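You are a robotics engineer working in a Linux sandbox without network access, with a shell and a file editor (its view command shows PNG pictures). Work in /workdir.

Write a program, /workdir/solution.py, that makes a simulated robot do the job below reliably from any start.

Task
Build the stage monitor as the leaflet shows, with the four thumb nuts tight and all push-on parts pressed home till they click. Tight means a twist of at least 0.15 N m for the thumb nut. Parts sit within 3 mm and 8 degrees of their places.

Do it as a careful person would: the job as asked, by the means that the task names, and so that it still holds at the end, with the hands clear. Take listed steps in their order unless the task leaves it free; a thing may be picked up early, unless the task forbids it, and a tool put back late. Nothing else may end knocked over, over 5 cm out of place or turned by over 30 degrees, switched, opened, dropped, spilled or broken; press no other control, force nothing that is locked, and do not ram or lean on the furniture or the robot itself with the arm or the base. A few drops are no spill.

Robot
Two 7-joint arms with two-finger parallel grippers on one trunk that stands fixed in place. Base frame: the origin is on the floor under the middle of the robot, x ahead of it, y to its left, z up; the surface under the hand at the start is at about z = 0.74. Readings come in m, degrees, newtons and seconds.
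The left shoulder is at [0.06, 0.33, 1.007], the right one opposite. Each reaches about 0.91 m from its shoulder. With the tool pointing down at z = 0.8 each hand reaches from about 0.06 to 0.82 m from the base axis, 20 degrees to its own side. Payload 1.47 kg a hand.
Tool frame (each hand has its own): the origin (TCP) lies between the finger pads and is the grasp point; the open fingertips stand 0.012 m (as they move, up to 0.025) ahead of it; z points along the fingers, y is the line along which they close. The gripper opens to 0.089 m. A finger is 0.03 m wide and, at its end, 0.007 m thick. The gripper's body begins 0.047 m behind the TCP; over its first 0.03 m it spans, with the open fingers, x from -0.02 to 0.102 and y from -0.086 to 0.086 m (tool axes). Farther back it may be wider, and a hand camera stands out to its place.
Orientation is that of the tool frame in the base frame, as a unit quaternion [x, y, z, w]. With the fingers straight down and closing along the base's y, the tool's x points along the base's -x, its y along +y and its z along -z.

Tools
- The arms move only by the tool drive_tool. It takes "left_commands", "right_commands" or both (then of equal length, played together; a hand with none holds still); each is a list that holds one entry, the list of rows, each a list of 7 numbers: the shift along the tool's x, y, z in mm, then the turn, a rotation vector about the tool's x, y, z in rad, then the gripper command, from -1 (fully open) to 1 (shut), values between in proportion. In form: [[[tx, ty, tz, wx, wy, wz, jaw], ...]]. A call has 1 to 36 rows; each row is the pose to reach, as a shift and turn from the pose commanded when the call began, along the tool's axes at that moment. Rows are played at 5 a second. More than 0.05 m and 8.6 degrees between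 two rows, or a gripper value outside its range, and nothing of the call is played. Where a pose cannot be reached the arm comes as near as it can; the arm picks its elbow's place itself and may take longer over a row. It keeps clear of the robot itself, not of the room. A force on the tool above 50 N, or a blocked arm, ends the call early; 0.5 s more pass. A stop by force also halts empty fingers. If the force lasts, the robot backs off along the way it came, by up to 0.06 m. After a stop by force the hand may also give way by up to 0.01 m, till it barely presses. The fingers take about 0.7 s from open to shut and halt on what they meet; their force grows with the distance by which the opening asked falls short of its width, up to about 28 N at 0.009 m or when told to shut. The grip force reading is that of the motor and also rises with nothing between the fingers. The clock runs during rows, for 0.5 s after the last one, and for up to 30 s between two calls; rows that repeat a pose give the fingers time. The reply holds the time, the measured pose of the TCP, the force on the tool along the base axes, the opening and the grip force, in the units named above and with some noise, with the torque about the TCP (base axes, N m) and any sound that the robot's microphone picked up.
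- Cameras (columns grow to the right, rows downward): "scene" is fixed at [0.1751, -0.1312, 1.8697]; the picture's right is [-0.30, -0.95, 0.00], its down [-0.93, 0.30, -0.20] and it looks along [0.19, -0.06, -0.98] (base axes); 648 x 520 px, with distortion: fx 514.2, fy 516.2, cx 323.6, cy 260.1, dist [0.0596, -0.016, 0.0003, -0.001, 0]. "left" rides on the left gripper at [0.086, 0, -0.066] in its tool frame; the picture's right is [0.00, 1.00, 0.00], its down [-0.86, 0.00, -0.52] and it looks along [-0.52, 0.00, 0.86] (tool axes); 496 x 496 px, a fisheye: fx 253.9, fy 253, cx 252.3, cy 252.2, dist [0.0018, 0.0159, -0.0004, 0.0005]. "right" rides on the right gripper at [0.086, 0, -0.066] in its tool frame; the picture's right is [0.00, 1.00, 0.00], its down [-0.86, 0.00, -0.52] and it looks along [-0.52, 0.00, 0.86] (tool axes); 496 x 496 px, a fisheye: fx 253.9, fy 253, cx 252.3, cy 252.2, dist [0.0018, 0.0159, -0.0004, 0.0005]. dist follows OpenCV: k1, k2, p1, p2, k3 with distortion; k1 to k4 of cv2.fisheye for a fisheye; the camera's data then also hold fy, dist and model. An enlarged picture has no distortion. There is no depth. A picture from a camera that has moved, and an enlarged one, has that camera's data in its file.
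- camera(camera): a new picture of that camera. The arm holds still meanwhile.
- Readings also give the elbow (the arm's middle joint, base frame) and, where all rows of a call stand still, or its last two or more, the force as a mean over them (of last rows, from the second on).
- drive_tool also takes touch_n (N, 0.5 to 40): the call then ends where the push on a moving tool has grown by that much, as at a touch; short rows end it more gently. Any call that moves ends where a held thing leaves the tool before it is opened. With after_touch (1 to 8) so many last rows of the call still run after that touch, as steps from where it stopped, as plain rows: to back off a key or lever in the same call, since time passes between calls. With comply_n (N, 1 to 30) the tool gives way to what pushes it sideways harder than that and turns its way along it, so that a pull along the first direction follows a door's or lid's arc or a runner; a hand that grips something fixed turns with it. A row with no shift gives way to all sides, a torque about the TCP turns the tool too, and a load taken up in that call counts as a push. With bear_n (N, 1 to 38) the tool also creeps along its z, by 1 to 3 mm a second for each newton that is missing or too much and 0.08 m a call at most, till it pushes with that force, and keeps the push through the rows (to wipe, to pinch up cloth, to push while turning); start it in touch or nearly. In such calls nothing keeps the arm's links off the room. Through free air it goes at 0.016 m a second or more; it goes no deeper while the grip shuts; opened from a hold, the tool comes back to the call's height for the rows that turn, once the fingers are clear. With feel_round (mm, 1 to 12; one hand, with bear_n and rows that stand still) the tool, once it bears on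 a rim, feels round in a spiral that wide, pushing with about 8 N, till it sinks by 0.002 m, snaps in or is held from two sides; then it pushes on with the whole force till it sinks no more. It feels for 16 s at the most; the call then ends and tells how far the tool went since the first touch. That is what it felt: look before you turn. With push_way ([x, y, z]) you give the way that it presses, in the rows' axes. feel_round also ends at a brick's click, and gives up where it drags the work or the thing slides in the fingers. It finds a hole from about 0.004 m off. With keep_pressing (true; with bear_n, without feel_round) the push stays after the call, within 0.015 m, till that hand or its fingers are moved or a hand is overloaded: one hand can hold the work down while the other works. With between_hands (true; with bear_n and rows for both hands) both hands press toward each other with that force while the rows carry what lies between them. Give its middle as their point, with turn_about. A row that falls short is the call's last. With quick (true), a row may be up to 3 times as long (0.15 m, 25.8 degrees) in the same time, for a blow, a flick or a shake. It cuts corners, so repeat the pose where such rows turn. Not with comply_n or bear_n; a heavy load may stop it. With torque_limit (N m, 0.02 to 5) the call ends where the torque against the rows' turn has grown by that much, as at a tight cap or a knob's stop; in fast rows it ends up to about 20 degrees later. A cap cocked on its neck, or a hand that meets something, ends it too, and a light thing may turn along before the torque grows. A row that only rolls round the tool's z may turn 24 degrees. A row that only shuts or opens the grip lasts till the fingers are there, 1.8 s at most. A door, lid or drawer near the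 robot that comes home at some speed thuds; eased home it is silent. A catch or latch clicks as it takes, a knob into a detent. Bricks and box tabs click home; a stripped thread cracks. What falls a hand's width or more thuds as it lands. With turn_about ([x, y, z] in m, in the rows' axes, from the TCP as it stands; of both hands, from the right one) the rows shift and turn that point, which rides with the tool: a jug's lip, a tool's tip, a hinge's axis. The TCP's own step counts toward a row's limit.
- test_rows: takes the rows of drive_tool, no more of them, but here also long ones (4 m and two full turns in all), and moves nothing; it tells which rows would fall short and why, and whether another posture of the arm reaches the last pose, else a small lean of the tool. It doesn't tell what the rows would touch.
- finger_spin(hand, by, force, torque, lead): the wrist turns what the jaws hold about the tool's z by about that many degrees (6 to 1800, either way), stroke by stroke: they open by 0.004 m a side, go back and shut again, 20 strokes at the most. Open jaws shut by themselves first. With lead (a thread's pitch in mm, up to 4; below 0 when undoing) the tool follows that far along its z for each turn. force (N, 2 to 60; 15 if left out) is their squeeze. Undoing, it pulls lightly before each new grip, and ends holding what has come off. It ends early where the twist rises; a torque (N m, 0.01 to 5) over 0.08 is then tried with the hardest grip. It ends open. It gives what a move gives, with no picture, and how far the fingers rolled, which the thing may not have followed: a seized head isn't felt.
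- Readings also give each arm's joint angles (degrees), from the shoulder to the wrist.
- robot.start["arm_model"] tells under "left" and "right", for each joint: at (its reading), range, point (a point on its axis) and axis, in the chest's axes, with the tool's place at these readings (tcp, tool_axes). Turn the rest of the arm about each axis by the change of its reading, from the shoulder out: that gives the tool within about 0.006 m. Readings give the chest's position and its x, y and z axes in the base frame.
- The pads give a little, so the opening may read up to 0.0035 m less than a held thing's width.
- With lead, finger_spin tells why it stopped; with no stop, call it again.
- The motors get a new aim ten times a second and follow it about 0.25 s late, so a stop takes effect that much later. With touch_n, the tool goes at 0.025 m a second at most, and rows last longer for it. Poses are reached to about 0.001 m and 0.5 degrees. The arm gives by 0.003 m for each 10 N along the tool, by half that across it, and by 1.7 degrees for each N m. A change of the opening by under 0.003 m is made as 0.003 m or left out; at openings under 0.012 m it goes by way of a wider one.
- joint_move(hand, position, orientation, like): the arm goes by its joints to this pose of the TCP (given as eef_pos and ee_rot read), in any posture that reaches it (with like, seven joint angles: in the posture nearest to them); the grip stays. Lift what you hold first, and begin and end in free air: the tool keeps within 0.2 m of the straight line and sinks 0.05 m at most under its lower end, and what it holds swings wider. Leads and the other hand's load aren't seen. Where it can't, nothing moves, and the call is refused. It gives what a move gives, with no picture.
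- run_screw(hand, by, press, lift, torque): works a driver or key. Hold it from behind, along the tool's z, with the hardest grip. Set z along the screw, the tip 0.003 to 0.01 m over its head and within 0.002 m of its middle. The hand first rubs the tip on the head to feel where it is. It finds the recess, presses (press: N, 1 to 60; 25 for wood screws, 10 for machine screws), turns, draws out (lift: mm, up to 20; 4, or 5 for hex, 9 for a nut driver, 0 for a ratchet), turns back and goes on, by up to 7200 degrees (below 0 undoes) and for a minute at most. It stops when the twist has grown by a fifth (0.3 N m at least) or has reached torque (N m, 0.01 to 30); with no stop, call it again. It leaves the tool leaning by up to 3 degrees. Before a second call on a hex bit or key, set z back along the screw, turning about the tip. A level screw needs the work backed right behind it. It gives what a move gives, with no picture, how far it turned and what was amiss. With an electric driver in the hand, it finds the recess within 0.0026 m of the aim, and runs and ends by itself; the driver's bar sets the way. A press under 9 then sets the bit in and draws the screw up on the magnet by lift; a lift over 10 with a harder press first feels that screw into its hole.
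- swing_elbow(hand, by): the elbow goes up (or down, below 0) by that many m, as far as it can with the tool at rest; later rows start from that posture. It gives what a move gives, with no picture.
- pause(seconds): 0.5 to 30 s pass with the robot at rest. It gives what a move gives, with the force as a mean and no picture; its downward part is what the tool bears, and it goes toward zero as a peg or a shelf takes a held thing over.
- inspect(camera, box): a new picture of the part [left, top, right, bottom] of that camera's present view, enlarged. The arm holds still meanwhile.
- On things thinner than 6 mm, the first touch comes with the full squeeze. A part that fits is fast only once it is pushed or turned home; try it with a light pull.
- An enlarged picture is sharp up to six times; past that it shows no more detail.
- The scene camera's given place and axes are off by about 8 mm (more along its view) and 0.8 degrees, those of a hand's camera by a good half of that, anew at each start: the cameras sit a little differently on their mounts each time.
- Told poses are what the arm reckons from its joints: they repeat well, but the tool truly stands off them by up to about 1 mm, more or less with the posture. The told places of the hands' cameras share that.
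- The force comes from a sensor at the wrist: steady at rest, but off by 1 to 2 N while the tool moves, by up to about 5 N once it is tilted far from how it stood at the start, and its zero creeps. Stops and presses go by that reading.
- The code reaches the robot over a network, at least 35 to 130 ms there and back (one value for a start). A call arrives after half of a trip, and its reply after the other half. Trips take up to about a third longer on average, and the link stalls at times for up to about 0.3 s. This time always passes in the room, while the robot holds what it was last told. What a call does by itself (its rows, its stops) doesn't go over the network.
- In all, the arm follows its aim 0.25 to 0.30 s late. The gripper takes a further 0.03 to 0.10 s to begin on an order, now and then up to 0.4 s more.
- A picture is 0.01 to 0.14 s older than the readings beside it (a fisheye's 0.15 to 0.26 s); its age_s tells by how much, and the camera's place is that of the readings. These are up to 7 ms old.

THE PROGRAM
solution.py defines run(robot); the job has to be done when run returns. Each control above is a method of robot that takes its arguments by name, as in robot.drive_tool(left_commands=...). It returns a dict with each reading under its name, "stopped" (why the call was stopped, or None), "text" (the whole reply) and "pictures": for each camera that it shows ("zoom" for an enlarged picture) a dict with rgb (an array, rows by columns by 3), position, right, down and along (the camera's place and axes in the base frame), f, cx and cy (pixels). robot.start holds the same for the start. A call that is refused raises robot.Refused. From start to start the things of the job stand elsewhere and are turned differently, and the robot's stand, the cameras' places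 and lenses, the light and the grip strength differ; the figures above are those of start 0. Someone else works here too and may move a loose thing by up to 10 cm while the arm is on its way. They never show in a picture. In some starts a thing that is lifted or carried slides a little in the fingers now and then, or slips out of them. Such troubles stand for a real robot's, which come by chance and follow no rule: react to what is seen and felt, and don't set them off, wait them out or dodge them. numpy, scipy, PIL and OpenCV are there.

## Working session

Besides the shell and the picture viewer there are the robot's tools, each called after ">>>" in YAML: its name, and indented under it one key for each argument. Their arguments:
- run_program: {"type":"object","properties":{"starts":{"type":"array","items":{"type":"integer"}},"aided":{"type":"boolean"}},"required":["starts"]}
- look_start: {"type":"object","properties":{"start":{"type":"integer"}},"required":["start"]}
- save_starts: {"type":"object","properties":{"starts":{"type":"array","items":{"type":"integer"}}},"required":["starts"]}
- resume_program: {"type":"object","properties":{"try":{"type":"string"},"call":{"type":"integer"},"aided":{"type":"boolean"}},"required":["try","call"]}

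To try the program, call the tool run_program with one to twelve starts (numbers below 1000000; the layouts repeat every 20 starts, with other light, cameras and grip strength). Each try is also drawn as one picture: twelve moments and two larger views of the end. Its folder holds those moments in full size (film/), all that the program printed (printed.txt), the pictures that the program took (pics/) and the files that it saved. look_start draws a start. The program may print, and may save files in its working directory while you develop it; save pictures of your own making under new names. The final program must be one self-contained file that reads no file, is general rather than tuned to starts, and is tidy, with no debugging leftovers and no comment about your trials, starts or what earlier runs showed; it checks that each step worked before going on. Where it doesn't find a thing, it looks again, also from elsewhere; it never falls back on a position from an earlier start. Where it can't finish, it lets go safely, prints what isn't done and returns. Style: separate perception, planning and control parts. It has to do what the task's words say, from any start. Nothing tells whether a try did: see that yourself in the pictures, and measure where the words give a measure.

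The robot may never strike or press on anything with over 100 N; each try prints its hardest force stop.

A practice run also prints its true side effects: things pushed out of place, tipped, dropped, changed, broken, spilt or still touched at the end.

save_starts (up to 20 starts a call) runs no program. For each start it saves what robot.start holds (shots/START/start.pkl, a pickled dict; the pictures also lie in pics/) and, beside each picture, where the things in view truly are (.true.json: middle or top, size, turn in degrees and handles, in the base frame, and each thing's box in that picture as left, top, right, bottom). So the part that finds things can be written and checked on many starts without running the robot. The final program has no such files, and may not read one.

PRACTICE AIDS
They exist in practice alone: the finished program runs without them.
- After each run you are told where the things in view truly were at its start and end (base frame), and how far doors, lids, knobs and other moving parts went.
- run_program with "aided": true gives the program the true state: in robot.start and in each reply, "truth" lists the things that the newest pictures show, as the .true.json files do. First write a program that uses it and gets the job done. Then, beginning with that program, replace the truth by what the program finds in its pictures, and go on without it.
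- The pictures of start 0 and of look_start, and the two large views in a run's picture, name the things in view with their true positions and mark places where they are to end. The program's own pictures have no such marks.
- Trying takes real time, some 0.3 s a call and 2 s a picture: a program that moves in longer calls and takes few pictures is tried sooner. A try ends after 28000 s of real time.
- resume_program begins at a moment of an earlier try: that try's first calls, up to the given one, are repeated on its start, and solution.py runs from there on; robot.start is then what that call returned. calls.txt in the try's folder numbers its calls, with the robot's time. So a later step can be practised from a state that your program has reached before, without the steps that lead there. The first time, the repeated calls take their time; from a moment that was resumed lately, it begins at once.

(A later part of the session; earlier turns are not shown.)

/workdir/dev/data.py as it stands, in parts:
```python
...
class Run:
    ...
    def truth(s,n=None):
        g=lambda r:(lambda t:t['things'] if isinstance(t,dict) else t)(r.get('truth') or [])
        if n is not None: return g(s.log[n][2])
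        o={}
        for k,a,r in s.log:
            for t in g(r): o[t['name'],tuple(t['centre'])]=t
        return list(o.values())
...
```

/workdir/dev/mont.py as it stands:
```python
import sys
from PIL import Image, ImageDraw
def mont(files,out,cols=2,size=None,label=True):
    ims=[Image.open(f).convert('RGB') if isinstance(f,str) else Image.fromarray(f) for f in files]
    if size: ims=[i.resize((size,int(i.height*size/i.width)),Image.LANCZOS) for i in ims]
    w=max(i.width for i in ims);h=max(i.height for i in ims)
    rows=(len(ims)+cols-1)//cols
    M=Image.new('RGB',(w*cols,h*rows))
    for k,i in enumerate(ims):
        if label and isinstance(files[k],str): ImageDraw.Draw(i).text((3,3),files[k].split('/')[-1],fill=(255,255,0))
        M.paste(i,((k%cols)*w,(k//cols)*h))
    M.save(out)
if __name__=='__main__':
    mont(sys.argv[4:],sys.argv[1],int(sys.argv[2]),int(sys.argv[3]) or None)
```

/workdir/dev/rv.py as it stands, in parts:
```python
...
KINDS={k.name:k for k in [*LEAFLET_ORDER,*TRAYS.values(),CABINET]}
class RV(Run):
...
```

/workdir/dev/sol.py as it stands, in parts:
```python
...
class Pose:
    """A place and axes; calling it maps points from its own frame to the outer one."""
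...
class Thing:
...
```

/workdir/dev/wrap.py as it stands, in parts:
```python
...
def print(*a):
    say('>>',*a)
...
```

```bash
cd /workdir; cat src/d1_kin.py src/d2_plan.py
```

```text
# ======================================================================================
# Planning
# ======================================================================================

SWING_HEIGHT = CABINET_TOP + 0.08  # an empty hand stays above this when it moves by its joints
MEETING = (0.42, 0.0, 0.98)  # where one hand passes a thing to the other


class Mishap(Exception):
    """A step did not go as planned."""


class Refusal(Mishap):
    """The robot did not begin a move."""


class Arm:
    """The joint chain of one arm, to foresee which poses it reaches and in what posture."""

    def __init__(self, start, side):
        model = start["arm_model"][side]
        chest = Pose(start["chest position"], np.transpose(start["chest axes"]))
        self.side, self.mirror = side, 1 if side == "right" else -1
        self.rest, self.limits = np.array(model["at"]), np.array(model["range"])
        self.points, self.axes = chest(model["point"]), unit(model["axis"]) @ chest.R.T
        axes = Rotation.from_matrix(np.transpose(model["tool_axes"])).as_matrix()
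        self.tool = chest @ Pose(model["tcp"], axes)
        self.shoulder = self.points[0]
        self.refusals = []  # places to which the robot found no way

    def forward(self, joints):
        """For rows of joint angles: the tool's place and axes, and each joint's point and axis."""
        R, p, points, axes = np.tile(np.eye(3), (len(joints), 1, 1)), 0, [], []
        for point, axis, angles in zip(self.points, self.axes, np.radians(joints - self.rest).T):
            points.append(R @ point + p)
            axes.append(R @ axis)
            K = np.cross(np.eye(3), axis)
            R = R @ (np.eye(3) + np.multiply.outer(np.sin(angles), K)
                     + np.multiply.outer(1 - np.cos(angles), K @ K))
            p = points[-1] - R @ point
        return R @ self.tool.p + p, R @ self.tool.R, np.stack(points, 1), np.stack(axes, 1)

    def solve(self, places, turns, joints):
        """Joint angles near the given ones, the third kept, for rows of tool poses; else NaN."""
        joints, free, open_rows = joints.copy(), [0, 1, 3, 4, 5, 6], np.arange(len(joints))
        for _ in range(25):
            p, R, points, axes = self.forward(joints[open_rows])
            twists = Rotation.from_matrix(turns[open_rows] @ R.transpose(0, 2, 1)).as_rotvec()
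            errors = np.c_[places[open_rows] - p, 0.3 * twists]
            J = np.dstack([np.cross(axes, p[:, None] - points), 0.3 * axes])[:, free]
            steps = np.degrees(np.linalg.solve(J @ J.transpose(0, 2, 1) + 1e-4 * np.eye(6),
                                               J @ errors[..., None])[..., 0])
            steps *= 25 / np.maximum(abs(steps).max(1, keepdims=True), 25)
            joints[np.ix_(open_rows, free)] += steps
            open_rows = open_rows[np.linalg.norm(errors, axis=1) > 3e-4]
            if not len(open_rows):
                break
        joints[open_rows] = np.nan
        return wrap(joints)

    def strain(self, joints):
        """0 for an easy posture, more near the joints' limits or a straight elbow, or infinite."""
        room = np.minimum(joints - self.limits[:, 0], self.limits[:, 1] - joints)
        room[:, 3] = np.minimum(room[:, 3], (joints[:, 3] - 20) / 2)
        room = room.min(1)
        strain = np.maximum(30 - room, 0) ** 2 / 200 + abs(joints[:, 2]) / 45
        return np.where(room > 5, strain, np.inf)

    def postures(self, poses):
        """For each tool pose the easiest joint angles, and their strain."""
        swivels = np.array([0, -25, 25, -50, 50])
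        places = np.repeat([pose.p for pose in poses], len(swivels), 0)
        turns = np.repeat([pose.R for pose in poses], len(swivels), 0)
        reach = places - 0.25 * turns[:, :, 2] - self.shoulder
        level = turns[:, :, 0] - turns[:, :, 2] * turns[:, 2:, 0] / (turns[:, 2:, 2] - 1.001)
        joints = np.tile([0.0, 0, 0, 110, 0, 70, 0], (len(places), 1))
        joints[:, 2] = np.tile(swivels, len(poses))
        joints[:, 0] = self.mirror * bearing(reach.T) - joints[:, 2]
        joints[:, 6] = wrap(self.mirror * (bearing(reach.T) - bearing(level.T)))
        joints = self.solve(places, turns, joints)
        refused = sum(np.linalg.norm(places - place, axis=1) < 0.2 for place in self.refusals)
        strain = (self.strain(joints) + 2 * refused).reshape(len(poses), -1)
        return joints[np.arange(len(poses)) * len(swivels) + strain.argmin(1)], strain.min(1)

    def easiest(self, poses):
        """The first of the poses, or a much easier later one, with its joint angles; or None."""
        if not poses:
            return None
        joints, strain = self.postures(poses)
        choice = np.argmin(strain + np.arange(len(poses)))
        return (poses[choice], joints[choice]) if np.isfinite(strain[choice]) else None


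class Relief:
    """The height of everything on the table, on a grid of millimetres."""

    CORNER, SHAPE = np.array([0.0, -1.0]), (1500, 1000)
    MARGIN_COSTS = {1: 3.0, 3: 1.0, 5: 0.3, 9: 0.0}  # of passing things so many mm away

    def __init__(self, pieces):
        heights = np.full(self.SHAPE, TABLE, np.float32)
        for piece in sorted(pieces, key=lambda piece: piece[:, 2].max()):
            hull = cv2.convexHull(np.int32((piece[:, :2] - self.CORNER) / MM * 16))
            cv2.fillConvexPoly(heights, hull, float(piece[:, 2].max()), shift=4)
        self.heights = heights
        self.widened = {
            margin: cv2.dilate(heights, cv2.getStructuringElement(cv2.MORPH_ELLIPSE, (2 * margin + 1,) * 2))
            for margin in self.MARGIN_COSTS}

    def cells(self, points):
        columns, rows = np.moveaxis(np.rint((points[..., :2] - self.CORNER) / MM).astype(int), -1, 0)
        return np.clip(rows, 0, self.SHAPE[0] - 1), np.clip(columns, 0, self.SHAPE[1] - 1)

    def lifts(self, poses, shape):
        """For each margin and pose, how far the shape must be lifted to be clear of everything."""
        points = np.array([pose(shape) for pose in poses])
        cells = self.cells(points)
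        return np.array([(heights[cells] - points[..., 2]).max(1)
                         for heights in self.widened.values()])

    def room(self, level):
        """For each cell, how far it is from anything that stands higher than the level."""
        return cv2.distanceTransform(np.uint8(self.heights < level + 2 * MM), cv2.DIST_L2, 5) * MM

    def free_spot(self, tray):
        """The point of a tray's floor that is farthest from everything in it."""
        points = tray.pose(block(range(-110, 61, 5), range(-90, 91, 5), (5,)))
        return points[self.room(TRAY_FLOOR)[self.cells(points)].argmax()]


def skin(pieces, spacing):
    """Points all over the surfaces of convex pieces, about that far apart."""
    points = []
    for piece in pieces:
        for a, b, c in piece[ConvexHull(piece, qhull_options="QJ").simplices]:
            n = int(np.linalg.norm([b - a, c - b, a - c], axis=1).max() / spacing) + 1
            points += [a + (b - a) * i / n + (c - a) * j / n
                       for i in range(n + 1) for j in range(n + 1 - i)]
    points = np.array(points)
    return points[np.unique(np.rint(points / spacing * 1.5), axis=0, return_index=True)[1]]


@cache
def hand_shape(*gaps):
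    """Points on the hand with its fingers at each of the openings."""
    fingers = [finger_pieces(gap) for gap in gaps]
    return np.vstack([skin(HAND_BODY, 0.018), *(skin(pieces[4:], 0.012) for pieces in fingers),
                      *(skin(pieces[:4], 0.007) for pieces in fingers),
                      *(piece for pieces in fingers for piece in pieces)])


@dataclass
class Grip:
    """A way to hold a thing, in the thing's frame."""
    axes: np.ndarray  # of the tool
    hold: np.ndarray  # the point on which the pads close
    width: float  # of the thing there
    depth: float  # how far the fingertips reach past the hold
    offset: float = 0.0  # of the hold from the middle of the pads
    spare: float = 10 * MM  # how much wider than the thing the fingers come and go
    cost: float = 0.0

    @property
    def on_pad(self):
        """The hold in the tool's frame."""
        return np.array([self.offset, 0, fingertip(self.width) - self.depth])

    @cached_property
    def tool(self):
        return Pose(self.hold - self.axes @ self.on_pad, self.axes)

    @property
    def gap(self):
        return self.width + self.spare


@dataclass
class Stance:
    """A place for the tool of one side, which has to stay higher by lift to be clear."""
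    side: str
    tool: Pose
    joints: np.ndarray
    lift: float
    cost: float


@dataclass
class Move:
    """A way for one hand to take a thing from one place to another."""
    thing: Thing
    grip: Grip
    pick: Stance
    put: Stance
    cost: float

    @property
    def hold(self):
        """The point on which the pads close, in the thing's frame."""
        return self.thing.pose.local(self.pick.tool(self.grip.on_pad))

    @property
    def aim(self):
        """The thing's pose at the end."""
        return self.put.tool @ self.pick.tool.inverse() @ self.thing.pose


def cheapest_first(choices):
    return sorted(choices, key=lambda choice: choice.cost)


PAD_OFFSETS, SPARES = (0, 4, -4, 8, -8, 11, -11), (10, 6)  # mm


def grips(thing):
    """The ways to hold a thing as it lies in which it can be fitted."""
    kind, found = thing.kind, []
    lying = 45 < thing.tilt < 135 and not kind.circle
    base = 90 if lying else 0 if thing.tilt < 90 else 180
    for heading, lean, offset, deeper, spare in itertools.product(
            kind.headings, (0, 12, -12, 18, -18, 25, -25, 40, 55), PAD_OFFSETS,
            (0, 4, -2) if lying else (0, -2.5, -4.7), SPARES):
        cost = (abs(lean) / (80 if lying else 12) + (offset / 11) ** 2 * (0.6 if lying else 1.5)
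                + (0.1 if deeper > 0 else deeper ** 2 / (5 if kind is GASKET else 10))
                + (10 - spare) * 0.2)
        found.append(Grip(facing(heading, base + lean), np.array(kind.hold) * MM, kind.width,
                          kind.depth + deeper * MM, offset * MM, spare * MM, cost))
    return cheapest_first(found)


def end_grips(thing):
    """The ways to pinch a round thing that lies on its side from end to end."""
    kind = thing.kind
    if kind.symmetry or not 45 < thing.tilt < 135:
        return []
    return [Grip(facing(0, roll=roll), kind.middle, 2 * kind.middle[2], depth * MM, offset * MM,
                 spare * MM, 1.5 + (4.5 - depth) / 2 + (offset / 11) ** 2 + (10 - spare) * 0.2)
            for roll in (90, -90) for depth in (4.5, 3, 1.5, 0)
            for offset in PAD_OFFSETS for spare in SPARES]


def flat_grips(bar):
    """The ways to take a lying bar from above, with its legs toward the tool's -y."""
    axes = facing(bar.pose.heading)
    axes = bar.pose.R.T @ (axes if axes[:, 1] @ bar.pose.axis > 0 else turn_z(180) @ axes)
    return [Grip(axes, np.array([along * np.sign(axes[0, 0]), 0, BAR.hold[2]]) * MM, BAR.width,
                 depth * MM, 0, spare * MM, abs(along - 22) / 25 + (7 - depth) / 4 + (10 - spare) * 0.2)
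            for along in (22, 32, 42, -22, -32, -42) for depth in (7, 4, 2.5) for spare in SPARES]


def alike(kind, pose):
    """The poses that the kind's symmetry makes the same as this one."""
    if not kind.symmetry and abs(pose.axis[2]) < 0.9:
        level = unit(np.cross(UP, pose.axis))
        pose = Pose(pose.p, np.transpose([level, np.cross(pose.axis, level), pose.axis]))
    return [pose @ Pose(R=turn_z(angle)) for angle in range(0, 360, kind.symmetry or 15)]


def stances(arm, relief, tools, shape, leeway=0.0, slant=0.12):
    """Those of the tool's poses in which the shape is clear, if lifted by leeway at most.

    slant is the sine of the steepest closing line that is allowed.
    """
    tools = [tool for tool in tools if abs(tool.R[2, 1]) < slant and tool.axis[2] < 0.2]
    if not tools:
        return []
    lifts = np.maximum(relief.lifts(tools, shape) + 0.8 * MM, 0)
    costs = np.array([*Relief.MARGIN_COSTS.values()])[:, None] + lifts / max(leeway, MM)
    costs[lifts > leeway] = np.inf
    clear = [(tool, lifts[costs[:, k].argmin(), k], costs[:, k].min())
             for k, tool in enumerate(tools) if np.isfinite(costs[:, k].min())]
    if not clear:
        return []
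    joints, strain = arm.postures([tool.shifted(UP * rise) for rise in (0, 0.07) for tool, _, _ in clear])
    strain = strain.reshape(2, -1).max(0)
    strain[~(abs(joints[:len(clear), 6] - joints[len(clear):, 6]) < 60)] = np.inf
    return [Stance(arm.side, tool, q, lift, cost + load)
            for (tool, lift, cost), q, load in zip(clear, joints, strain) if np.isfinite(load)]


def sight_line(grip):
    """Points between the camera and a thing that is about to be gripped, in the tool's frame."""
    return np.linspace(grip.on_pad, LENS - (0, 0, 0.025), 16)[3:]


def arch_over(heights):
    """The lowest heights that are nowhere under the given ones and have no dip."""
    count = len(heights)
    corners = ConvexHull(np.r_[np.c_[np.arange(count), heights], [[0, 0], [count - 1, 0]]]).vertices
    corners = np.sort(corners[corners < count])
    return np.interp(np.arange(count), corners, heights[corners])


class Planner:
    """Chooses hands, grips and ways that keep clear of what the bench is known to hold."""

    def __init__(self, arms, bench):
        self.arms, self.bench = arms, bench
        self.chance, self.daring = np.random.default_rng(0), 0.0

    def whim(self):
        """A random cost that grows with daring, so that a failed way is not tried over and over."""
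        return self.daring * self.chance.random()

    def sides(self, point):
        """The hands in the order of their nearness to a point, each with a cost for using it."""
        across = self.bench.cabinet.local(point)[1]
        near, far = ("left", "right") if across > 0 else ("right", "left")
        return {near: 0.0, far: 2.0} if abs(across) < 0.22 and point[0] > 0.34 else {near: 0.0}

    def picks(self, thing, ways, relief):
        """Yields each of the grips, in order, with its cost and stances for each hand that can."""
        kind, poses = thing.kind, alike(thing.kind, thing.pose)
        for grip in cheapest_first(ways):
            shape = np.vstack([hand_shape(grip.width, grip.gap), sight_line(grip)])
            free_to_level = not kind.symmetry and abs(grip.axes[2, 1]) < 0.5
            for side, cost in self.sides(thing.middle).items():
                found = stances(self.arms[side], relief, [pose @ grip.tool for pose in poses], shape,
                                1.2 * MM, slant=0.12 if free_to_level else 0.6)
                yield grip, [replace(pick, cost=pick.cost + cost + self.whim()) for pick in found]

    def move(self, thing, picks, goal, leeway, relief, bound):
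        """The cheapest way, at less cost than bound, to take the thing to the goal in one grip."""
        found = None
        for grip, choices in picks:
            if grip.cost > bound - 0.3:
                break
            if not choices:
                continue
            tools = [pose @ grip.tool for pose in alike(thing.kind, goal)]
            for put in stances(self.arms[choices[0].side], relief, tools,
                               hand_shape(grip.width, grip.gap), leeway):
                put.cost += self.whim()
                for pick in choices:
                    cost = grip.cost + pick.cost + put.cost + abs(pick.joints - put.joints).max() / 400
                    if cost < bound:
                        found, bound = Move(thing, grip, pick, put, cost), cost
        return found

    def to_seat(self, things, seat):
        """The best way to take one of the things straight to the seat, or None."""
        found, bound = None, 8 + 3 * self.daring
        for thing in things:
            relief = Relief(self.bench.pieces(without=thing))
            picks = self.picks(thing, grips(thing), relief)
            if move := self.move(thing, picks, seat, thing.kind.leeway, relief, bound):
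                found, bound = move, move.cost
        return found

    def detour(self, thing, seat):
        """A move to a free spot from which the thing is easier to take to its seat, or None.

        A thing that is upside down may need two of these.
        """
        kind, found, bound = thing.kind, None, np.inf
        relief = Relief(self.bench.pieces(without=thing))
        rests = [(tilt, lift) for tilt, lift in (*kind.rests, *kind.tumbles)
                 if not lift and (tilt == 0 or 65 < tilt < 100)]
        picks = [pick for pick in self.picks(thing, grips(thing) + end_grips(thing), relief) if pick[1]]
        leeway = (12 if kind.mouth and thing.tilt > 135 else 3) * MM  # small beside the leaning pads
        for tray in sorted(self.bench.trays.values(), key=lambda tray: TRAYS[kind.side] is not tray.kind):
            spot = relief.free_spot(tray)
            for rest in rests:
                poses = list(resting_poses(kind, rest, spot))
                for pose in poses[::len(poses) // 8 or 1]:
                    laid = Thing(kind, pose)
                    first = self.move(thing, picks, pose, leeway, relief, min(bound, 12 + 3 * self.daring))
                    second = first and self.move(laid, self.picks(laid, grips(laid), relief), seat,
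                                                 kind.leeway, relief, min(bound - first.cost, 6))
                    if second:
                        found, bound = first, first.cost + second.cost
                    elif thing.tilt > 135:
                        found = found or first
            if found:
                break
        return found

    def free_stance(self, side, tool):
        joints, strain = self.arms[side].postures([tool])
        return Stance(side, tool, joints[0], 0, strain[0])

    def relay(self, bar, seat):
        """Two moves for a lying bar: one hand holds it up, the other takes it to its seat."""
        relief = Relief(self.bench.pieces(without=bar))
        giver = next(iter(self.sides(bar.middle)))
        taker, heading = ("right", 0) if giver == "left" else ("left", 180)
        offer = self.free_stance(giver, Pose(MEETING, facing(heading, roll=-45)))
        for grip in sorted(flat_grips(bar), key=lambda grip: grip.cost + self.whim()):
            picks = stances(self.arms[giver], relief, [bar.pose @ grip.tool],
                            hand_shape(BAR.width, grip.gap), (0.5 + self.daring) * MM)
            if not picks:
                continue
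            offered = Thing(BAR, offer.tool @ grip.tool.inverse())
            hold = np.array(BAR.hold) * (-np.sign(grip.hold[0]), 1, 1) * MM
            other = Grip(facing(180 if grip.axes[0, 0] > 0 else 0), hold, BAR.width, BAR.depth)
            take = self.free_stance(taker, offered.pose @ other.tool)
            puts = stances(self.arms[taker], relief, [pose @ other.tool for pose in alike(BAR, seat)],
                           hand_shape(BAR.width, other.gap), BAR.leeway)
            if puts and np.isfinite(offer.cost + take.cost):
                put = min(puts, key=lambda put: put.cost + abs(put.joints - take.joints).max() / 400)
                return Move(bar, grip, picks[0], offer, 0), Move(offered, other, take, put, 0)
        return None

    def spare_place(self, side, thing, held):
        """A free spot for a thing as it is held, and the arm's joint angles above that."""
        spot = Relief(self.bench.pieces()).free_spot(self.bench.trays[TRAYS[side]])
        foot = np.r_[thing.middle[:2], thing.pose(thing.kind.corners)[:, 2].min()]
        pose = thing.pose.shifted(spot - foot)
        return pose, self.gate(side, pose @ held.inverse(), 0)[1]

    def pressing(self, kind, place, side):
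        """The best stance with the fingertips on a part that is home, if need be of the other side."""
        seat, relief = self.bench.seat(place), Relief(self.bench.pieces())
        top = seat(UP * kind.corners[:, 2].max()) + UP * fingertip(kind.press_gap)
        tools = [Pose(top, facing(seat.heading + heading)) for heading in range(0, 360, 15)]
        shape = hand_shape(kind.press_gap) - (0, 0, MM)
        found = [stance for arm in self.arms.values() for stance in stances(arm, relief, tools, shape)]
        if not found:
            raise Mishap("the fingers cannot get onto it")

        def cost(stance):
            narrow = kind is BAR and abs(stance.tool.R[:, 0] @ seat.R[:, 0]) > 0.75  # they might roll off
            return stance.cost + 1.5 * (stance.side != side) + 3 * narrow + self.whim()

        return min(found, key=cost)

    def route(self, side, start, joints, goal, goal_joints, shape):
        """Poses that carry the shape from start to goal, low but clear of everything between.

        The way bows toward the shoulder as far as the arm's reach needs.
        """
        arm = self.arms[side]
        count = 3 * int(max(np.linalg.norm(goal.p - start.p) / 0.03,
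                            np.linalg.norm(goal_joints - joints) / 6) + 2) + 1
        postures = np.linspace(joints, goal_joints, count)
        turns = arm.forward(postures)[1]
        turns[[0, -1]] = start.R, goal.R
        relief = Relief([piece for piece in self.bench.pieces() if piece[:, 2].max() < 1.1])
        bulge = np.outer(np.sin(np.linspace(0, np.pi, count)), unit((arm.shoulder - goal.p) * (1, 1, 0)))

        def bowed(bow):
            places = np.linspace(start.p, goal.p, count) + bow * bulge
            lifts = relief.lifts(list(map(Pose, places, turns)), shape)[-1] + 0.018
            places[:, 2] = arch_over(places[:, 2] + np.maximum(lifts, 0))
            return places[::3]

        def shortfalls(places):
            return np.isinf(arm.strain(arm.solve(places, turns[::3], postures[::3]))).sum()

        places = bowed(0)
        if shortfalls(places):
            places = min(map(bowed, np.arange(0, 0.17, 0.04)), key=shortfalls)
        corners = [start, *map(Pose, places, turns[::3]), goal]
        return [pose for a, b in zip(corners, corners[1:]) for pose in line(a, b, 0.04)]

    def gate(self, side, pose, gap):
        """A reachable pose like this one, high enough to swing to, and its joint angles."""
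        arm = self.arms[side]
        pose = pose.shifted(UP * max(SWING_HEIGHT - pose(hand_shape(gap))[:, 2].min(), 0))
        inward = unit((arm.shoulder - pose.p) * (1, 1, 0))
        found = arm.easiest([pose.shifted(inward * distance) for distance in np.arange(0, 0.2, 0.025)])
        if found is None:
            raise Mishap(f"the {side} hand cannot get there")
        return found

    def parking(self, side):
        """A pose that leaves the cabinet and the far tray to the other hand, and its joint angles."""
        middle = self.bench.cabinet.p[1] if self.bench.cabinet else -0.2
        return self.gate(side, Pose((0.3, middle - 0.43 * self.arms[side].mirror, 1.05), facing(180)), 0)

    def vantage(self, side, target, heading, height):
        """A pose that looks down on the target, leaning as far as need be, and its joints; or None."""
        arm, R = self.arms[side], facing(heading)
        axis = np.cross(unit((target - arm.shoulder) * (1, 1, 0)), UP)
        leans = [turn(axis * np.radians(lean)) for lean in range(0, 41, 8)]
        poses = [Pose(target + lean @ (UP * (height - target[2]) / lean[2, 2] - 0.02 * R[:, 0]), lean @ R)
                 for lean in leans]
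        lifts = Relief(self.bench.pieces()).lifts(poses, hand_shape(0, FULL_GAP))[-1]
        return arm.easiest([pose for pose, lift in zip(poses, lifts) if lift < -0.03])
```

```bash
cd /workdir; cat dev/rv.py; cat dev/build.sh; cat dev/drop.py dev/spoil.py /tmp/x.py; ls -t dev/*.py | head -20; grep -a -n "study\|admit" runs/021_start104/log.txt | tail -40
```

```text
from data import *
from sol import *
import sol
from mont import mont
KINDS={k.name:k for k in [*LEAFLET_ORDER,*TRAYS.values(),CABINET]}
class RV(Run):
    def __init__(s,d):
        super().__init__(d if '/' in d else '/workdir/runs/'+d);s.vn={n:k for n,t,k in s.notes if t=='view'};s.adj=[(n,k) for n,t,k in s.notes if t=='adjust']
    def view(s,n,mount=None,gains=None):
        k=s.vn[n];return View(s.pic(n),Pose(*k['tool']),k['gap'],k['mount'] if mount is None else mount,k['gains'] if gains is None else gains)
    def state(s,n):
        st=[k for m,t,k in s.notes if t=='state' and m<=n][-1];return st
    def bench(s,n):
        st=s.state(n);b=Bench();b.cabinet=Pose(*st['cab']);b.area=Thing(WORK_AREA,Pose(*st.get('area',st['cab'])));b.leaflet=st.get('leaflet') and Thing(LEAFLET,Pose(*st['leaflet']));b.built=[(KINDS[n],p) for n,p in st['built']]
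        for n,p,R,su in st['things']:
            t=Thing(KINDS[n],Pose(p,R),su)
            if 'tray' in n: b.trays[t.kind]=t
            else: b.loose.append(t)
        return b
    def planner(s,b): return Planner({h:Arm(s.log[0][2],h) for h in('left','right')},b)
def ov(v,things,up=1):
    im=np.uint8(np.clip(v.rgb*v.gains,0,255))[...,::-1];im=cv2.resize(im,None,fx=up,fy=up)
    for t,c in things:
        for p in t.kind.looks(t.pose):
            P,_=outline(p.pieces,t.pose.local(v.camera.p),1.2e-3,p.behind)
            for u in (v.project(t.pose(P))+.5)*up-.5: cv2.circle(im,tuple(np.int32(np.clip(u,-9e3,9e3)*8)),6,c,-1,shift=3)
    return im
def showadj(r,n,who=None,up=1):
    out=[]
    for m,k in r.adj:
        if m==n and (who is None or who==k['who']):
            K=KINDS[k['kind']];out.append(ov(r.view(k['views'][-1]),[(Thing(K,Pose(*k['a'])),(0,0,255)),(Thing(K,Pose(*k['b'])),(0,255,0))],up))
    return out
def grid(ims,cols,path='/tmp/a.png',size=None):
    if size: ims=[cv2.resize(i,(size,size),interpolation=cv2.INTER_AREA) for i in ims]
    ims=list(ims)+[ims[0]*0]*(-len(ims)%cols);cv2.imwrite(path,np.vstack([np.hstack(ims[i:i+cols]) for i in range(0,len(ims),cols)]))
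#!/bin/bash
# usage: build.sh [extra files...]  -> solution.py with dev logging
cd /workdir; cat src/*.py "$@" dev/wrap.py > solution.py; cat src/*.py > dev/sol.py; python3 -c "import ast;ast.parse(open('solution.py').read())"

# ---------------------------------------------------------------- dev: forced drops
_D=dict(armed=False,step=None,rng=None)
_lower=Carrier.lower
def _lower2(c,pose,joints):
    if _D['rng'] is None: _D['rng']=np.random.default_rng(int(abs(Logged.me.start['left_eef_pos'][0]*1e4+Logged.me.start['right_eef_pos'][1]*1e7)))
    key=len(c.bench.built),c.load.kind.name
    if key!=_D['step']:
        _D['step']=key
        if _D['rng'].random()<DROP_P.get(c.load.kind.name,.6): _D['armed']=c.load
    return _lower(c,pose,joints)
Carrier.lower=_lower2
_follow=Hand.follow
def _follow2(h,poses):
    load,_D['armed']=_D['armed'],False
    if not load: return _follow(h,poses)
    cut=min(int(_D['rng'].integers(3,13)),len(poses)-1);poses=poses[:cut+1]
    steps=[h.aim.inverse()@p for p in poses];jaw=float(np.clip(1-2*(load.move.grip.width+.006)/FULL_GAP,-1,1))
    rows=[[*(s.p/MM).tolist(),*Rotation.from_matrix(s.R).as_rotvec().tolist(),1. if i<cut-1 else jaw] for i,s in enumerate(steps)]
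    h.order('drive_tool',poses[-1],**{h.side+'_commands':[rows]})
    h.drive([h.aim]*2)
    say('DROPPED',_td(load.thing),'row',cut,'gap %.1f'%(h.gap*1e3))
    raise Mishap('dropped on purpose')
Hand.follow=_follow2
def _build(s):
    if not s.persist("looking round",s.scout.get_bearings): return
    for step in list(s.to_do):
        if _tm.time()-Logged.me.w0>WALL: return say('OUT OF TIME')
        t=Logged.me.t
        if s.persist(step[0].name,s.fit,*step): s.to_do.remove(step);say('STEP OK',step[0].name,'%.0f'%(Logged.me.t-t))
        else:
            say('STEP FAILED',step[0].name,'%.0f'%(Logged.me.t-t));s.persist('letting go',s.stand_clear)
            if step not in s.bench.built:
                if step[0] in (GASKET,WOOFER): return
                step[0].count-=1
Builder.build=_build
_find=Scout.find
def _find2(s,*a):
    if _tm.time()-Logged.me.w0>WALL+300: raise Mishap('out of time')
    return _find(s,*a)
Scout.find=_find2

# ---------------------------------------------------------------- dev: turn parts over on purpose
_is_rev=is_reversed
_MODE=[None]
def is_reversed(thing,view):
    r=_is_rev(thing,view)
    if thing.kind.mouth: say('reversed?',r,'t%.0f'%thing.tilt,'slant %.0f'%angle_between(thing.pose.axis,view.camera.p-thing.middle),'mode',_MODE[0])
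    return {None:r,'blind':False,'wrong':not r}[_MODE[0]]
def _spoil(s,kind,place):
    b,c=s.bench,s.carrier;_D['step']=len(b.built),kind.name
    if _D['rng'] is None: _D['rng']=np.random.default_rng(1)
    s.scout.find([kind],None);t=b.of_kind(kind)[0];b.forget(t);u=t.reversed;b.loose.append(u);_MODE[0]='blind'
    c.rearrange([u],b.seat(place));say('SPOILT lying')
    if _D['rng'].random()<.35: return
    for _ in range(3):
        ly=[t for t in b.of_kind(kind) if 45<t.tilt<135]
        if not ly: return
        _MODE[0]='wrong'
        try: c.rearrange(ly,b.seat(place));say('SPOILT flat');return
        except Mishap as m:
            say('spoil',m)
            if 'other way' not in str(m): raise
_fit0=Builder.fit;_spoilt=set()
def _fit1(s,kind,place):
    if kind.mouth and kind not in _spoilt:
        _spoilt.add(kind)
        try: _spoil(s,kind,place)
        finally: _MODE[0]=None
        s.bench.loose=[t for t in s.bench.loose if t.kind is not kind or t.tilt<135]
        if kind is NUT:
            odd=min(s.bench.of_kind(NUT),key=lambda t:np.linalg.norm(t.middle-s.carrier.last_seen));_ok=Bench.of_kind
            s.bench.of_kind=lambda k:[t for t in _ok(s.bench,k) if k is not NUT or np.linalg.norm(t.middle-s.carrier.last_seen)<.05] or _ok(s.bench,k)
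    r=_fit0(s,kind,place)
    s.bench.__dict__.pop('of_kind',None)
    return r
Builder.fit=_fit1
_init0=Builder.__init__
def _init1(s,robot):
    _init0(s,robot);s.to_do=[st for K in PLAN for st in s.to_do if st[0] is K]
Builder.__init__=_init1
Builder.TRIES=7;WALL=5000;DROP_P={'gasket':.8,'woofer':.8,'thumb nut':.5,'bumper':.8,'fuse':.7,'level knob':0}
PLAN=[GASKET,WOOFER,NUT,KNOB,BUMPER,FUSE]
dev/sol.py
dev/spoil.py
dev/drops.py
dev/drop.py
dev/t_cal.py
dev/t_cab.py
dev/probe.py
dev/t_plan.py
dev/t_hm.py
dev/t_seat.py
dev/rv.py
dev/t_board.py
dev/ed.py
dev/wrap.py
dev/t_tmp.py
dev/t_relay.py
dev/draw.py
dev/exp_shape.py
dev/t_bar.py
dev/t_show.py
1154:# admit level knob [382 -582 757] t90 s0.78
1240:# study bumper [359 -391 848] t0 s1.00 [2177, 2181, 2185] -> bumper [359 -390 849] t1 s0.85 2.3s
1241:# admit bumper [359 -390 849] t1 s0.85
1325:# study bumper [399 -457 753] t0 s0.95 [2265, 2269, 2273] -> bumper [399 -457 753] t2 s0.85 2.3s
1326:# admit bumper [399 -457 753] t2 s0.85
1410:# study bumper [390 -366 848] t0 s1.00 [2353, 2357, 2361] -> bumper [389 -367 847] t2 s0.93 2.2s
1411:# admit bumper [389 -367 847] t2 s0.93
1493:# study bumper [387 -418 751] t134 s0.98 [2435, 2439, 2443] -> bumper [388 -420 752] t45 s0.68 2.4s
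1500:# study bumper [370 -344 851] t136 s0.75 [2447, 2451, 2455] -> bumper [379 -347 859] t58 s0.30 2.4s
1507:# study bumper [420 -320 851] t91 s0.62 [2459, 2463, 2467] -> bumper [432 -316 858] t19 s0.40 2.5s
1514:# study bumper [212 -287 754] t44 s0.48 [2471, 2475, 2479] -> bumper [214 -273 753] t84 s0.23 2.6s
1524:# study bumper [389 -420 753] t46 s0.92 [2503, 2507, 2511] -> bumper [388 -420 752] t45 s0.66 2.3s
1531:# study bumper [494 -346 853] t45 s0.72 [2515, 2519, 2523] -> bumper [503 -338 848] t160 s0.31 2.3s
1538:# study bumper [383 -345 853] t45 s0.64 [2527, 2531, 2535] -> bumper [381 -343 852] t55 s0.36 2.3s
1545:# study bumper [450 -637 759] t46 s0.44 [2539, 2543, 2547] -> bumper [459 -644 764] t41 s0.28 2.6s
1555:# study bumper [212 -482 753] t46 s0.52 [2566, 2570, 2574] -> bumper [213 -480 772] t81 s0.38 2.2s
1562:# study bumper [212 -463 754] t46 s0.49 [2578, 2582, 2586] -> bumper [213 -451 772] t81 s0.38 2.3s
1572:# study bumper [220 -577 754] t46 s0.56 [2604, 2608, 2612] -> bumper [213 -570 756] t77 s0.26 2.4s
1579:# study bumper [220 -378 754] t47 s0.37 [2616, 2620, 2624] -> bumper [210 -371 752] t82 s0.24 2.4s
1589:# study bumper [212 -783 751] t89 s0.49 [2639, 2643, 2647] -> bumper [212 -779 770] t96 s0.37 2.5s
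1596:# study bumper [212 -515 751] t89 s0.49 [2651, 2655, 2659] -> bumper [210 -524 753] t98 s0.46 2.2s
1606:# study bumper [567 -600 756] t90 s0.46 [2676, 2680, 2684] -> bumper [571 -586 758] t60 s0.27 2.5s
1616:# study bumper [389 -419 754] t45 s0.75 [2704, 2708, 2712] -> bumper [388 -420 752] t44 s0.68 2.3s
1623:# study bumper [390 -419 754] t46 s0.68 [2716, 2720, 2724] -> bumper [388 -420 753] t47 s0.68 2.3s
1630:# study bumper [435 -329 851] t136 s0.53 [2728, 2732, 2736] -> bumper [438 -320 859] t39 s0.31 2.5s
1638:# study bumper [469 -245 853] t44 s0.42 [2741, 2745, 2749] -> bumper [482 -235 850] t19 s0.29 2.4s
1649:# study bumper [387 -420 748] t180 s0.71 [2766, 2770, 2774] -> bumper [388 -420 752] t45 s0.69 2.3s
1656:# study bumper [211 -433 751] t89 s0.43 [2778, 2782, 2786] -> bumper [212 -428 770] t94 s0.31 2.4s
1666:# study bumper [595 -609 754] t45 s0.46 [2804, 2808, 2812] -> bumper [595 -609 754] t45 s0.30 2.4s
1673:# study bumper [214 -622 751] t89 s0.46 [2816, 2820, 2824] -> bumper [214 -621 772] t82 s0.38 2.5s
1683:# study bumper [378 -332 854] t45 s0.66 [2849, 2853, 2857] -> bumper [381 -345 864] t21 s0.32 2.5s
1690:# study bumper [490 -331 853] t46 s0.51 [2861, 2865, 2869] -> bumper [500 -345 853] t41 s0.22 2.5s
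1698:# study bumper [209 -114 748] t0 s0.47 [2874, 2878, 2882] -> bumper [210 -113 748] t1 s0.21 2.4s
1705:# study bumper [209 -107 748] t0 s0.45 [2886, 2890, 2894] -> bumper [208 -112 772] t115 s0.34 2.3s
1716:# study bumper [431 -311 851] t90 s0.45 [2919, 2923, 2927] -> bumper [430 -323 851] t20 s0.30 2.5s
1724:# study bumper [219 -35 754] t47 s0.39 [2932, 2936, 2940] -> bumper [212 -44 752] t85 s0.30 2.5s
1731:# study bumper [482 -166 848] t0 s0.39 [2944, 2948, 2952] -> bumper [487 -168 858] t114 s0.32 2.4s
1743:# study bumper [212 -145 751] t90 s0.49 [2975, 2979, 2983] -> bumper [210 -144 750] t103 s0.37 2.4s
1750:# study bumper [456 -153 851] t136 s0.48 [2987, 2991, 2995] -> bumper [462 -147 853] t107 s0.46 2.5s
1757:# study bumper [389 -171 854] t46 s0.41 [2999, 3003, 3007] -> bumper [390 -168 853] t63 s0.29 2.4s
```

```bash
cd /workdir; cat dev/data.py | head -50; grep -n "study" dev/probe.py; cat > /tmp/st.py <<'E'
from rv import *
import glob,pickle
rows=[]
for d in sorted(glob.glob('/workdir/runs/02[01]_start*')):
    try: r=RV(d)
    except Exception as e: print(d,e);continue
    for n,t,k in r.notes:
        if t=='study':
            rows.append((d[-12:],n,k))
    del r
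print(len(rows),rows[0])
pickle.dump(rows,open('/tmp/studies.pkl','wb'))
E
dev/py /tmp/st.py
```

```text
import pickle,glob,os,numpy as np,cv2
np.set_printoptions(suppress=True,precision=2,linewidth=170)
class Run:
    def __init__(s,d):
        s.d=d;s.log,s.notes=pickle.load(open(d+'/log.pkl','rb'))
        fs=sorted((f for f in glob.glob(d+'/pics/*.png') if not os.path.basename(f).startswith('000')),key=lambda f:int(os.path.basename(f).split('_')[0]))
        s.files=dict(zip([n for n,l in enumerate(s.log) if l[0] in('camera','inspect')],fs))
    def pic(s,n):
        (c,p),=s.log[n][2]['pictures'].items();p=dict(p)
        p['rgb']=cv2.imread(s.files[n])[...,::-1].copy();return p
    def tagged(s,tag,side=None): return [n for n,t,k in s.notes if t==tag and (side is None or k.get('side')==side)]
    def truth(s,n=None):
        g=lambda r:(lambda t:t['things'] if isinstance(t,dict) else t)(r.get('truth') or [])
        if n is not None: return g(s.log[n][2])
        o={}
        for k,a,r in s.log:
            for t in g(r): o[t['name'],tuple(t['centre'])]=t
        return list(o.values())
def survey(k): return Run(glob.glob('/workdir/runs/01[12]_start%d'%k)[0])
37:    say('study',_td(t),[v.n for v in views],'->',_td(r),'%.1fs'%_wrap.dt);note('study',kind=t.kind.name,a=_pp(t.pose),b=_pp(r.pose),views=[v.n for v in views],level=level,support=r.support)
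675 ('/020_start76', 142, {'kind': 'port tube', 'a': (array([ 0.57, -0.58,  0.76]), array([[ 0.08,  0.08, -0.99],
       [-1.  ,  0.01, -0.08],
       [ 0.  ,  1.  ,  0.08]])), 'b': (array([ 0.57, -0.58,  0.76]), array([[ 0.05,  0.11, -0.99],
       [-1.  ,  0.01, -0.05],
       [ 0.01,  0.99,  0.11]])), 'views': [134, 138, 142], 'level': 0.745, 'support': np.float64(0.8645161290322576)})
```

```bash
cd /workdir; cat > /tmp/st.py <<'E'
from rv import *
import glob,pickle
rows=[]
for d in sorted(glob.glob('/workdir/runs/02[01]_start*')):
    r=RV(d)
    for n,t,k in r.notes:
        if t=='study':
            K=KINDS[k['kind']];b=Thing(K,Pose(*k['b']),k['support'])
            if not b.has_tumbled or K.circle: continue
            tr=[x for v in k['views'] for m in (v,v-1) for x in r.truth(m)]
            near=min(tr,key=lambda x:np.linalg.norm(np.array(x['centre'])-b.middle),default=None)
            dist=np.linalg.norm(np.array(near['centre'])-b.middle) if near else 9
            rows.append(dict(run=d.split('/')[-1],n=n,k=k,kind=K.name,s=b.support,tilt=b.tilt,mid=b.middle,name=near and near['name'],dist=dist))
    del r
pickle.dump(rows,open('/tmp/studies.pkl','wb'))
for x in sorted(rows,key=lambda x:(x['kind'],-x['s'])):
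    if x['s']>KINDS[x['kind']].least_support-.03: print(x['kind'][:6],x['run'][-7:],x['n'],'s%.2f t%.0f'%(x['s'],x['tilt']),np.int32(x['mid']*1e3),x['name'],'%.0f'%(x['dist']*1e3))
E
dev/py /tmp/st.py
```

```text
bumper start97 1248 s0.84 t86 [ 386 -230  750] rubber bumper 1
bumper tart104 2774 s0.69 t45 [ 388 -419  752] rubber bumper 2
bumper tart104 2724 s0.68 t47 [ 388 -419  752] rubber bumper 3
bumper tart104 2443 s0.68 t45 [ 388 -419  752] rubber bumper 2
bumper tart104 2712 s0.68 t44 [ 388 -419  752] rubber bumper 2
bumper tart104 2511 s0.66 t45 [ 388 -419  752] rubber bumper 2
guard  start83 1274 s0.86 t16 [523  41 772] guard bar 1
guard  start83 1238 s0.83 t1 [521   4 770] guard bar 1
guard  start83 1218 s0.81 t0 [522   4 770] guard bar 1
guard  start83 1150 s0.77 t0 [522   4 770] guard bar 1
guard  start83 1172 s0.77 t0 [522   3 770] guard bar 0
guard  start80 1007 s0.58 t20 [482 -31 760] guard bar 5
guard  start80 1019 s0.57 t21 [482 -31 759] guard bar 6
guard  start80 1318 s0.54 t44 [482 -24 762] guard bar 9
guard  start83 1108 s0.53 t141 [ 756 -421  774] port tube 250
guard  start80 1505 s0.53 t1 [ 695 -412  763] port tube 238
guard  start80 1547 s0.50 t8 [ 218 -502  775] rubber bumper 96
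guard  start80 1241 s0.49 t2 [ 693 -441  767] port tube 252
guard  start80 1068 s0.48 t21 [482 -31 761] guard bar 4
level  start85 1336 s0.88 t138 [ 516 -429  755] port tube 120
level  tart107 858 s0.86 t90 [ 475 -551  757] level knob 1
level  tart107 812 s0.81 t90 [ 472 -549  756] level knob 1
level  start97 611 s0.80 t90 [ 482 -584  757] rubber bumper 92
level  start97 656 s0.80 t90 [ 480 -581  756] rubber bumper 89
level  tart104 2096 s0.78 t90 [ 382 -582  756] rubber bumper 86
level  start85 2271 s0.69 t57 [730 164 763] thumb nut 379
level  start85 1792 s0.62 t101 [ 437 -196  851] thumb nut 42
level  start85 1583 s0.60 t85 [ 264 -780  765] rubber bumper 122
level  start85 1378 s0.59 t100 [ 500 -651  775] rubber bumper 142
level  start85 1571 s0.59 t99 [ 265 -619  772] rubber bumper 89
level  start85 1982 s0.59 t100 [ 264 -438  773] rubber bumper 108
level  start85 2310 s0.57 t91 [678  34 751] thumb nut 254
level  start85 1445 s0.57 t82 [ 387 -304  853] port tube 61
level  start85 2020 s0.55 t100 [ 404 -389  850] port tube 64
level  start85 1780 s0.55 t106 [390 -91 759] thumb nut 121
level  start85 1509 s0.55 t101 [ 256 -605  772] rubber bumper 95
level  start85 1871 s0.54 t96 [ 536 -185  873] thumb nut 44
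level  start85 1939 s0.53 t98 [ 442 -233  864] thumb nut 12
level  start85 1679 s0.53 t83 [ 577 -339  852] port tube 42
level  start85 1702 s0.53 t100 [ 249 -594  763] rubber bumper 101
level  start85 1366 s0.52 t100 [ 498 -654  763] rubber bumper 138
level  start85 1404 s0.52 t89 [ 577 -387  853] port tube 68
level  start85 2217 s0.52 t97 [684  16 755] thumb nut 243
thumb  tart107 718 s0.86 t91 [ 473 -554  754] thumb nut 1
thumb  tart104 239 s0.85 t84 [ 381 -617  756] thumb nut 2
thumb  start77 1542 s0.85 t109 [825  66 761] guard bar 263
thumb  start80 555 s0.84 t92 [ 485 -414  755] thumb nut 1
thumb  tart104 569 s0.81 t84 [ 381 -618  755] thumb nut 1
thumb  start86 691 s0.80 t77 [ 302 -564  761] rubber bumper 128
thumb  start83 557 s0.80 t89 [ 430 -407  754] thumb nut 1
thumb  start77 1476 s0.80 t60 [784  60 760] guard bar 222
thumb  start97 281 s0.79 t87 [ 457 -519  756] thumb nut 2
thumb  start86 901 s0.78 t81 [ 301 -486  762] rubber bumper 109
thumb  start86 996 s0.78 t81 [ 301 -354  750] rubber bumper 165
thumb  start80 813 s0.77 t77 [ 207 -367  752] rubber bumper 121
thumb  start86 463 s0.74 t84 [ 316 -586  761] rubber bumper 102
thumb  start77 1363 s0.74 t52 [789  65 761] guard bar 228
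thumb  start86 778 s0.73 t92 [ 295 -517  762] rubber bumper 121
thumb  start86 664 s0.72 t99 [ 376 -670  767] rubber bumper 16
thumb  start77 2446 s0.72 t60 [776  42 770] guard bar 210
thumb  start77 1517 s0.72 t56 [770  66 760] guard bar 211
thumb  start86 604 s0.72 t86 [ 297 -396  756] rubber bumper 140
thumb  start77 1575 s0.71 t70 [740  56 756] guard bar 179
thumb  start77 1563 s0.71 t69 [741  56 754] guard bar 180
thumb  start86 864 s0.70 t98 [ 376 -667  766] rubber bumper 14
thumb  start77 1538 s0.70 t108 [740  56 757] guard bar 179
thumb  tart104 1747 s0.69 t101 [ 445 -644  765] port tube 92
thumb  start86 930 s0.69 t21 [ 379 -666  757] rubber bumper 4
thumb  tart104 1539 s0.69 t80 [ 205 -432  756] rubber bumper 146
thumb  start86 954 s0.69 t99 [ 303 -440  752] rubber bumper 113
thumb  tart104 1890 s0.69 t80 [ 385 -189  849] thumb nut 42
thumb  start86 451 s0.68 t67 [ 298 -414  770] rubber bumper 130
thumb  tart104 1411 s0.68 t79 [ 385 -201  849] thumb nut 39
thumb  tart104 1974 s0.68 t79 [ 385 -200  849] thumb nut 39
thumb  tart104 2036 s0.68 t79 [ 385 -194  849] thumb nut 46
thumb  start86 966 s0.67 t83 [ 315 -449  751] rubber bumper 99
thumb  tart104 941 s0.67 t85 [ 215 -641  766] rubber bumper 90
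thumb  tart104 913 s0.66 t80 [ 544 -344  772] dome tweeter 151
thumb  start77 1505 s0.66 t60 [781  76 756] guard bar 224
thumb  tart104 359 s0.66 t94 [ 214 -440  750] rubber bumper 135
thumb  start80 652 s0.66 t95 [ 214 -657  749] rubber bumper 75
thumb  start77 2434 s0.66 t60 [781  57 761] guard bar 219
thumb  start77 917 s0.65 t95 [ 593 -187  851] thumb nut 40
thumb  start80 784 s0.64 t96 [ 215 -469  749] rubber bumper 96
thumb  start86 652 s0.64 t80 [ 290 -766  756] rubber bumper 135
thumb  tart104 1340 s0.64 t85 [ 213 -473  749] rubber bumper 115
thumb  tart104 194 s0.64 t99 [ 208 -488  756] rubber bumper 112
thumb  tart104 953 s0.64 t85 [ 215 -558  766] rubber bumper 69
thumb  tart104 527 s0.64 t100 [ 210 -649  756] rubber bumper 98
thumb  start77 1340 s0.64 t85 [316 210 762] guard bar 328
thumb  start80 772 s0.64 t96 [ 215 -500  750] rubber bumper 96
thumb  tart104 858 s0.64 t99 [ 591 -599  749] thumb nut 9
thumb  tart104 1207 s0.63 t85 [ 215 -279  751] thumb nut 209
thumb  tart104 404 s0.63 t81 [ 444 -654  763] thumb nut 73
thumb  tart104 1649 s0.63 t81 [ 595 -606  771] thumb nut 22
thumb  tart104 799 s0.63 t95 [ 462 -656  756] port tube 76
thumb  tart104 206 s0.63 t81 [ 208 -451  750] rubber bumper 132
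thumb  tart104 1622 s0.63 t85 [ 215 -568  766] rubber bumper 67
thumb  tart104 1610 s0.63 t95 [ 215 -635  767] rubber bumper 86
thumb  tart104 539 s0.63 t81 [ 209 -494  750] rubber bumper 108
thumb  start77 1141 s0.63 t83 [ 488 -184  851] woofer gasket 54
thumb  tart104 1987 s0.63 t81 [ 208 -479  749] rubber bumper 116
thumb  tart104 1352 s0.62 t100 [ 210 -533  757] rubber bumper 83
thumb  start77 1328 s0.62 t96 [316  88 767] guard bar 267
thumb  start77 1915 s0.62 t83 [ 592 -196  851] thumb nut 49
thumb  start80 640 s0.62 t81 [ 213 -480  771] rubber bumper 99
thumb  start77 869 s0.62 t83 [ 488 -187  851] thumb nut 51
thumb  start77 1953 s0.61 t84 [ 488 -186  851] thumb nut 40
thumb  tart104 1170 s0.61 t99 [ 205 -106  756] thumb nut 215
thumb  start77 881 s0.61 t90 [ 488 -195  849] thumb nut 43
thumb  start77 1293 s0.61 t95 [647   7 760] guard bar 78
thumb  start77 675 s0.61 t80 [ 546 -653  765] thumb nut 66
thumb  tart104 1437 s0.61 t99 [ 202 -138  761] thumb nut 211
thumb  tart104 870 s0.61 t99 [ 204 -436  756] rubber bumper 145
thumb  start77 2305 s0.60 t82 [ 557 -156  856] thumb nut 29
thumb  start80 426 s0.60 t55 [ 471 -614  756] rubber bumper 69
thumb  start77 2399 s0.60 t95 [315 213 749] guard bar 331
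thumb  start80 439 s0.60 t78 [ 433 -188  869] thumb nut 42
thumb  start77 1085 s0.59 t94 [315  23 749] guard bar 257
thumb  start77 2411 s0.59 t85 [315 184 749] guard bar 314
thumb  tart104 1759 s0.59 t98 [ 186 -373  750] rubber bumper 193
thumb  start77 1746 s0.58 t99 [ 546 -653  762] rubber bumper 100
thumb  tart104 2049 s0.58 t100 [ 383 -341  850] thumb nut 103
thumb  tart104 1827 s0.58 t81 [ 435 -323  850] thumb nut 95
thumb  tart104 439 s0.58 t93 [ 214 -760  757] rubber bumper 146
thumb  tart104 1195 s0.58 t80 [ 379 -345  850] thumb nut 108
thumb  tart104 1681 s0.57 t87 [ 448 -659  760] port tube 90
thumb  start77 1059 s0.57 t88 [ 590 -163  868] thumb nut 22
thumb  start77 2143 s0.57 t80 [ 452 -390  848] port tube 66
thumb  tart104 1494 s0.57 t85 [217 -18 769] thumb nut 234
thumb  tart104 1327 s0.57 t62 [ 445 -155  852] thumb nut 38
thumb  tart104 992 s0.57 t98 [ 579 -506  775] dome tweeter 46
thumb  start80 414 s0.57 t78 [ 459 -607  757] rubber bumper 57
thumb  start77 989 s0.57 t97 [ 550 -153  856] thumb nut 36
thumb  start77 2098 s0.57 t83 [ 549 -153  856] thumb nut 36
thumb  start77 1027 s0.57 t82 [ 548 -153  856] thumb nut 38
thumb  tart104 1078 s0.57 t88 [ 187 -372  755] rubber bumper 192
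thumb  start77 1196 s0.56 t84 [514 -18 756] guard bar 61
thumb  start80 511 s0.56 t99 [ 541 -264  848] port tube 54
thumb  tart104 1248 s0.56 t65 [ 430 -323  857] thumb nut 93
thumb  tart104 1273 s0.56 t94 [ 491 -194  849] thumb nut 49
thumb  tart107 677 s0.56 t84 [ 317 -850  762] rubber bumper 222
thumb  tart104 451 s0.55 t76 [ 212 -390  763] rubber bumper 162
thumb  start77 423 s0.55 t98 [ 524 -226  861] thumb nut 32
thumb  start77 2238 s0.55 t95 [ 590 -178  850] thumb nut 31
thumb  start80 523 s0.55 t85 [ 529 -254  750] port tube 82
thumb  tart104 1839 s0.55 t98 [ 376 -346  851] thumb nut 109
thumb  tart104 1719 s0.55 t101 [ 491 -336  847] thumb nut 139
thumb  start77 1696 s0.54 t85 [ 315 -782  749] rubber bumper 164
thumb  tart104 1038 s0.54 t67 [ 496 -339  853] thumb nut 144
thumb  start77 929 s0.54 t105 [ 311 -101  748] thumb nut 252
thumb  start77 1708 s0.54 t85 [ 315 -588  749] rubber bumper 81
thumb  start77 2001 s0.54 t84 [326 -72 748] thumb nut 212
thumb  tart104 1127 s0.54 t80 [ 450 -661  757] port tube 89
thumb  tart107 706 s0.54 t85 [ 565 -701  776] level knob 79
thumb  tart104 1261 s0.54 t80 [548 -78 767] guard bar 76
thumb  tart104 1706 s0.53 t101 [ 465 -227  869] woofer gasket 53
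thumb  start77 941 s0.53 t83 [326 -67 749] guard bar 246
thumb  start77 636 s0.53 t85 [ 315 -782  749] rubber bumper 164
thumb  tart107 665 s0.53 t97 [ 327 -594  748] rubber bumper 94
thumb  tart104 1482 s0.53 t84 [ 439 -234  862] woofer gasket 46
thumb  start83 499 s0.53 t105 [479 -92 849] woofer gasket 51
thumb  start83 411 s0.53 t76 [491 -91 849] woofer gasket 51
thumb  start77 1989 s0.52 t86 [642 -58 754] guard bar 76
thumb  tart104 1582 s0.52 t82 [ 530 -389  762] dome tweeter 106
thumb  start77 1002 s0.52 t93 [ 316 -533  763] rubber bumper 81
```

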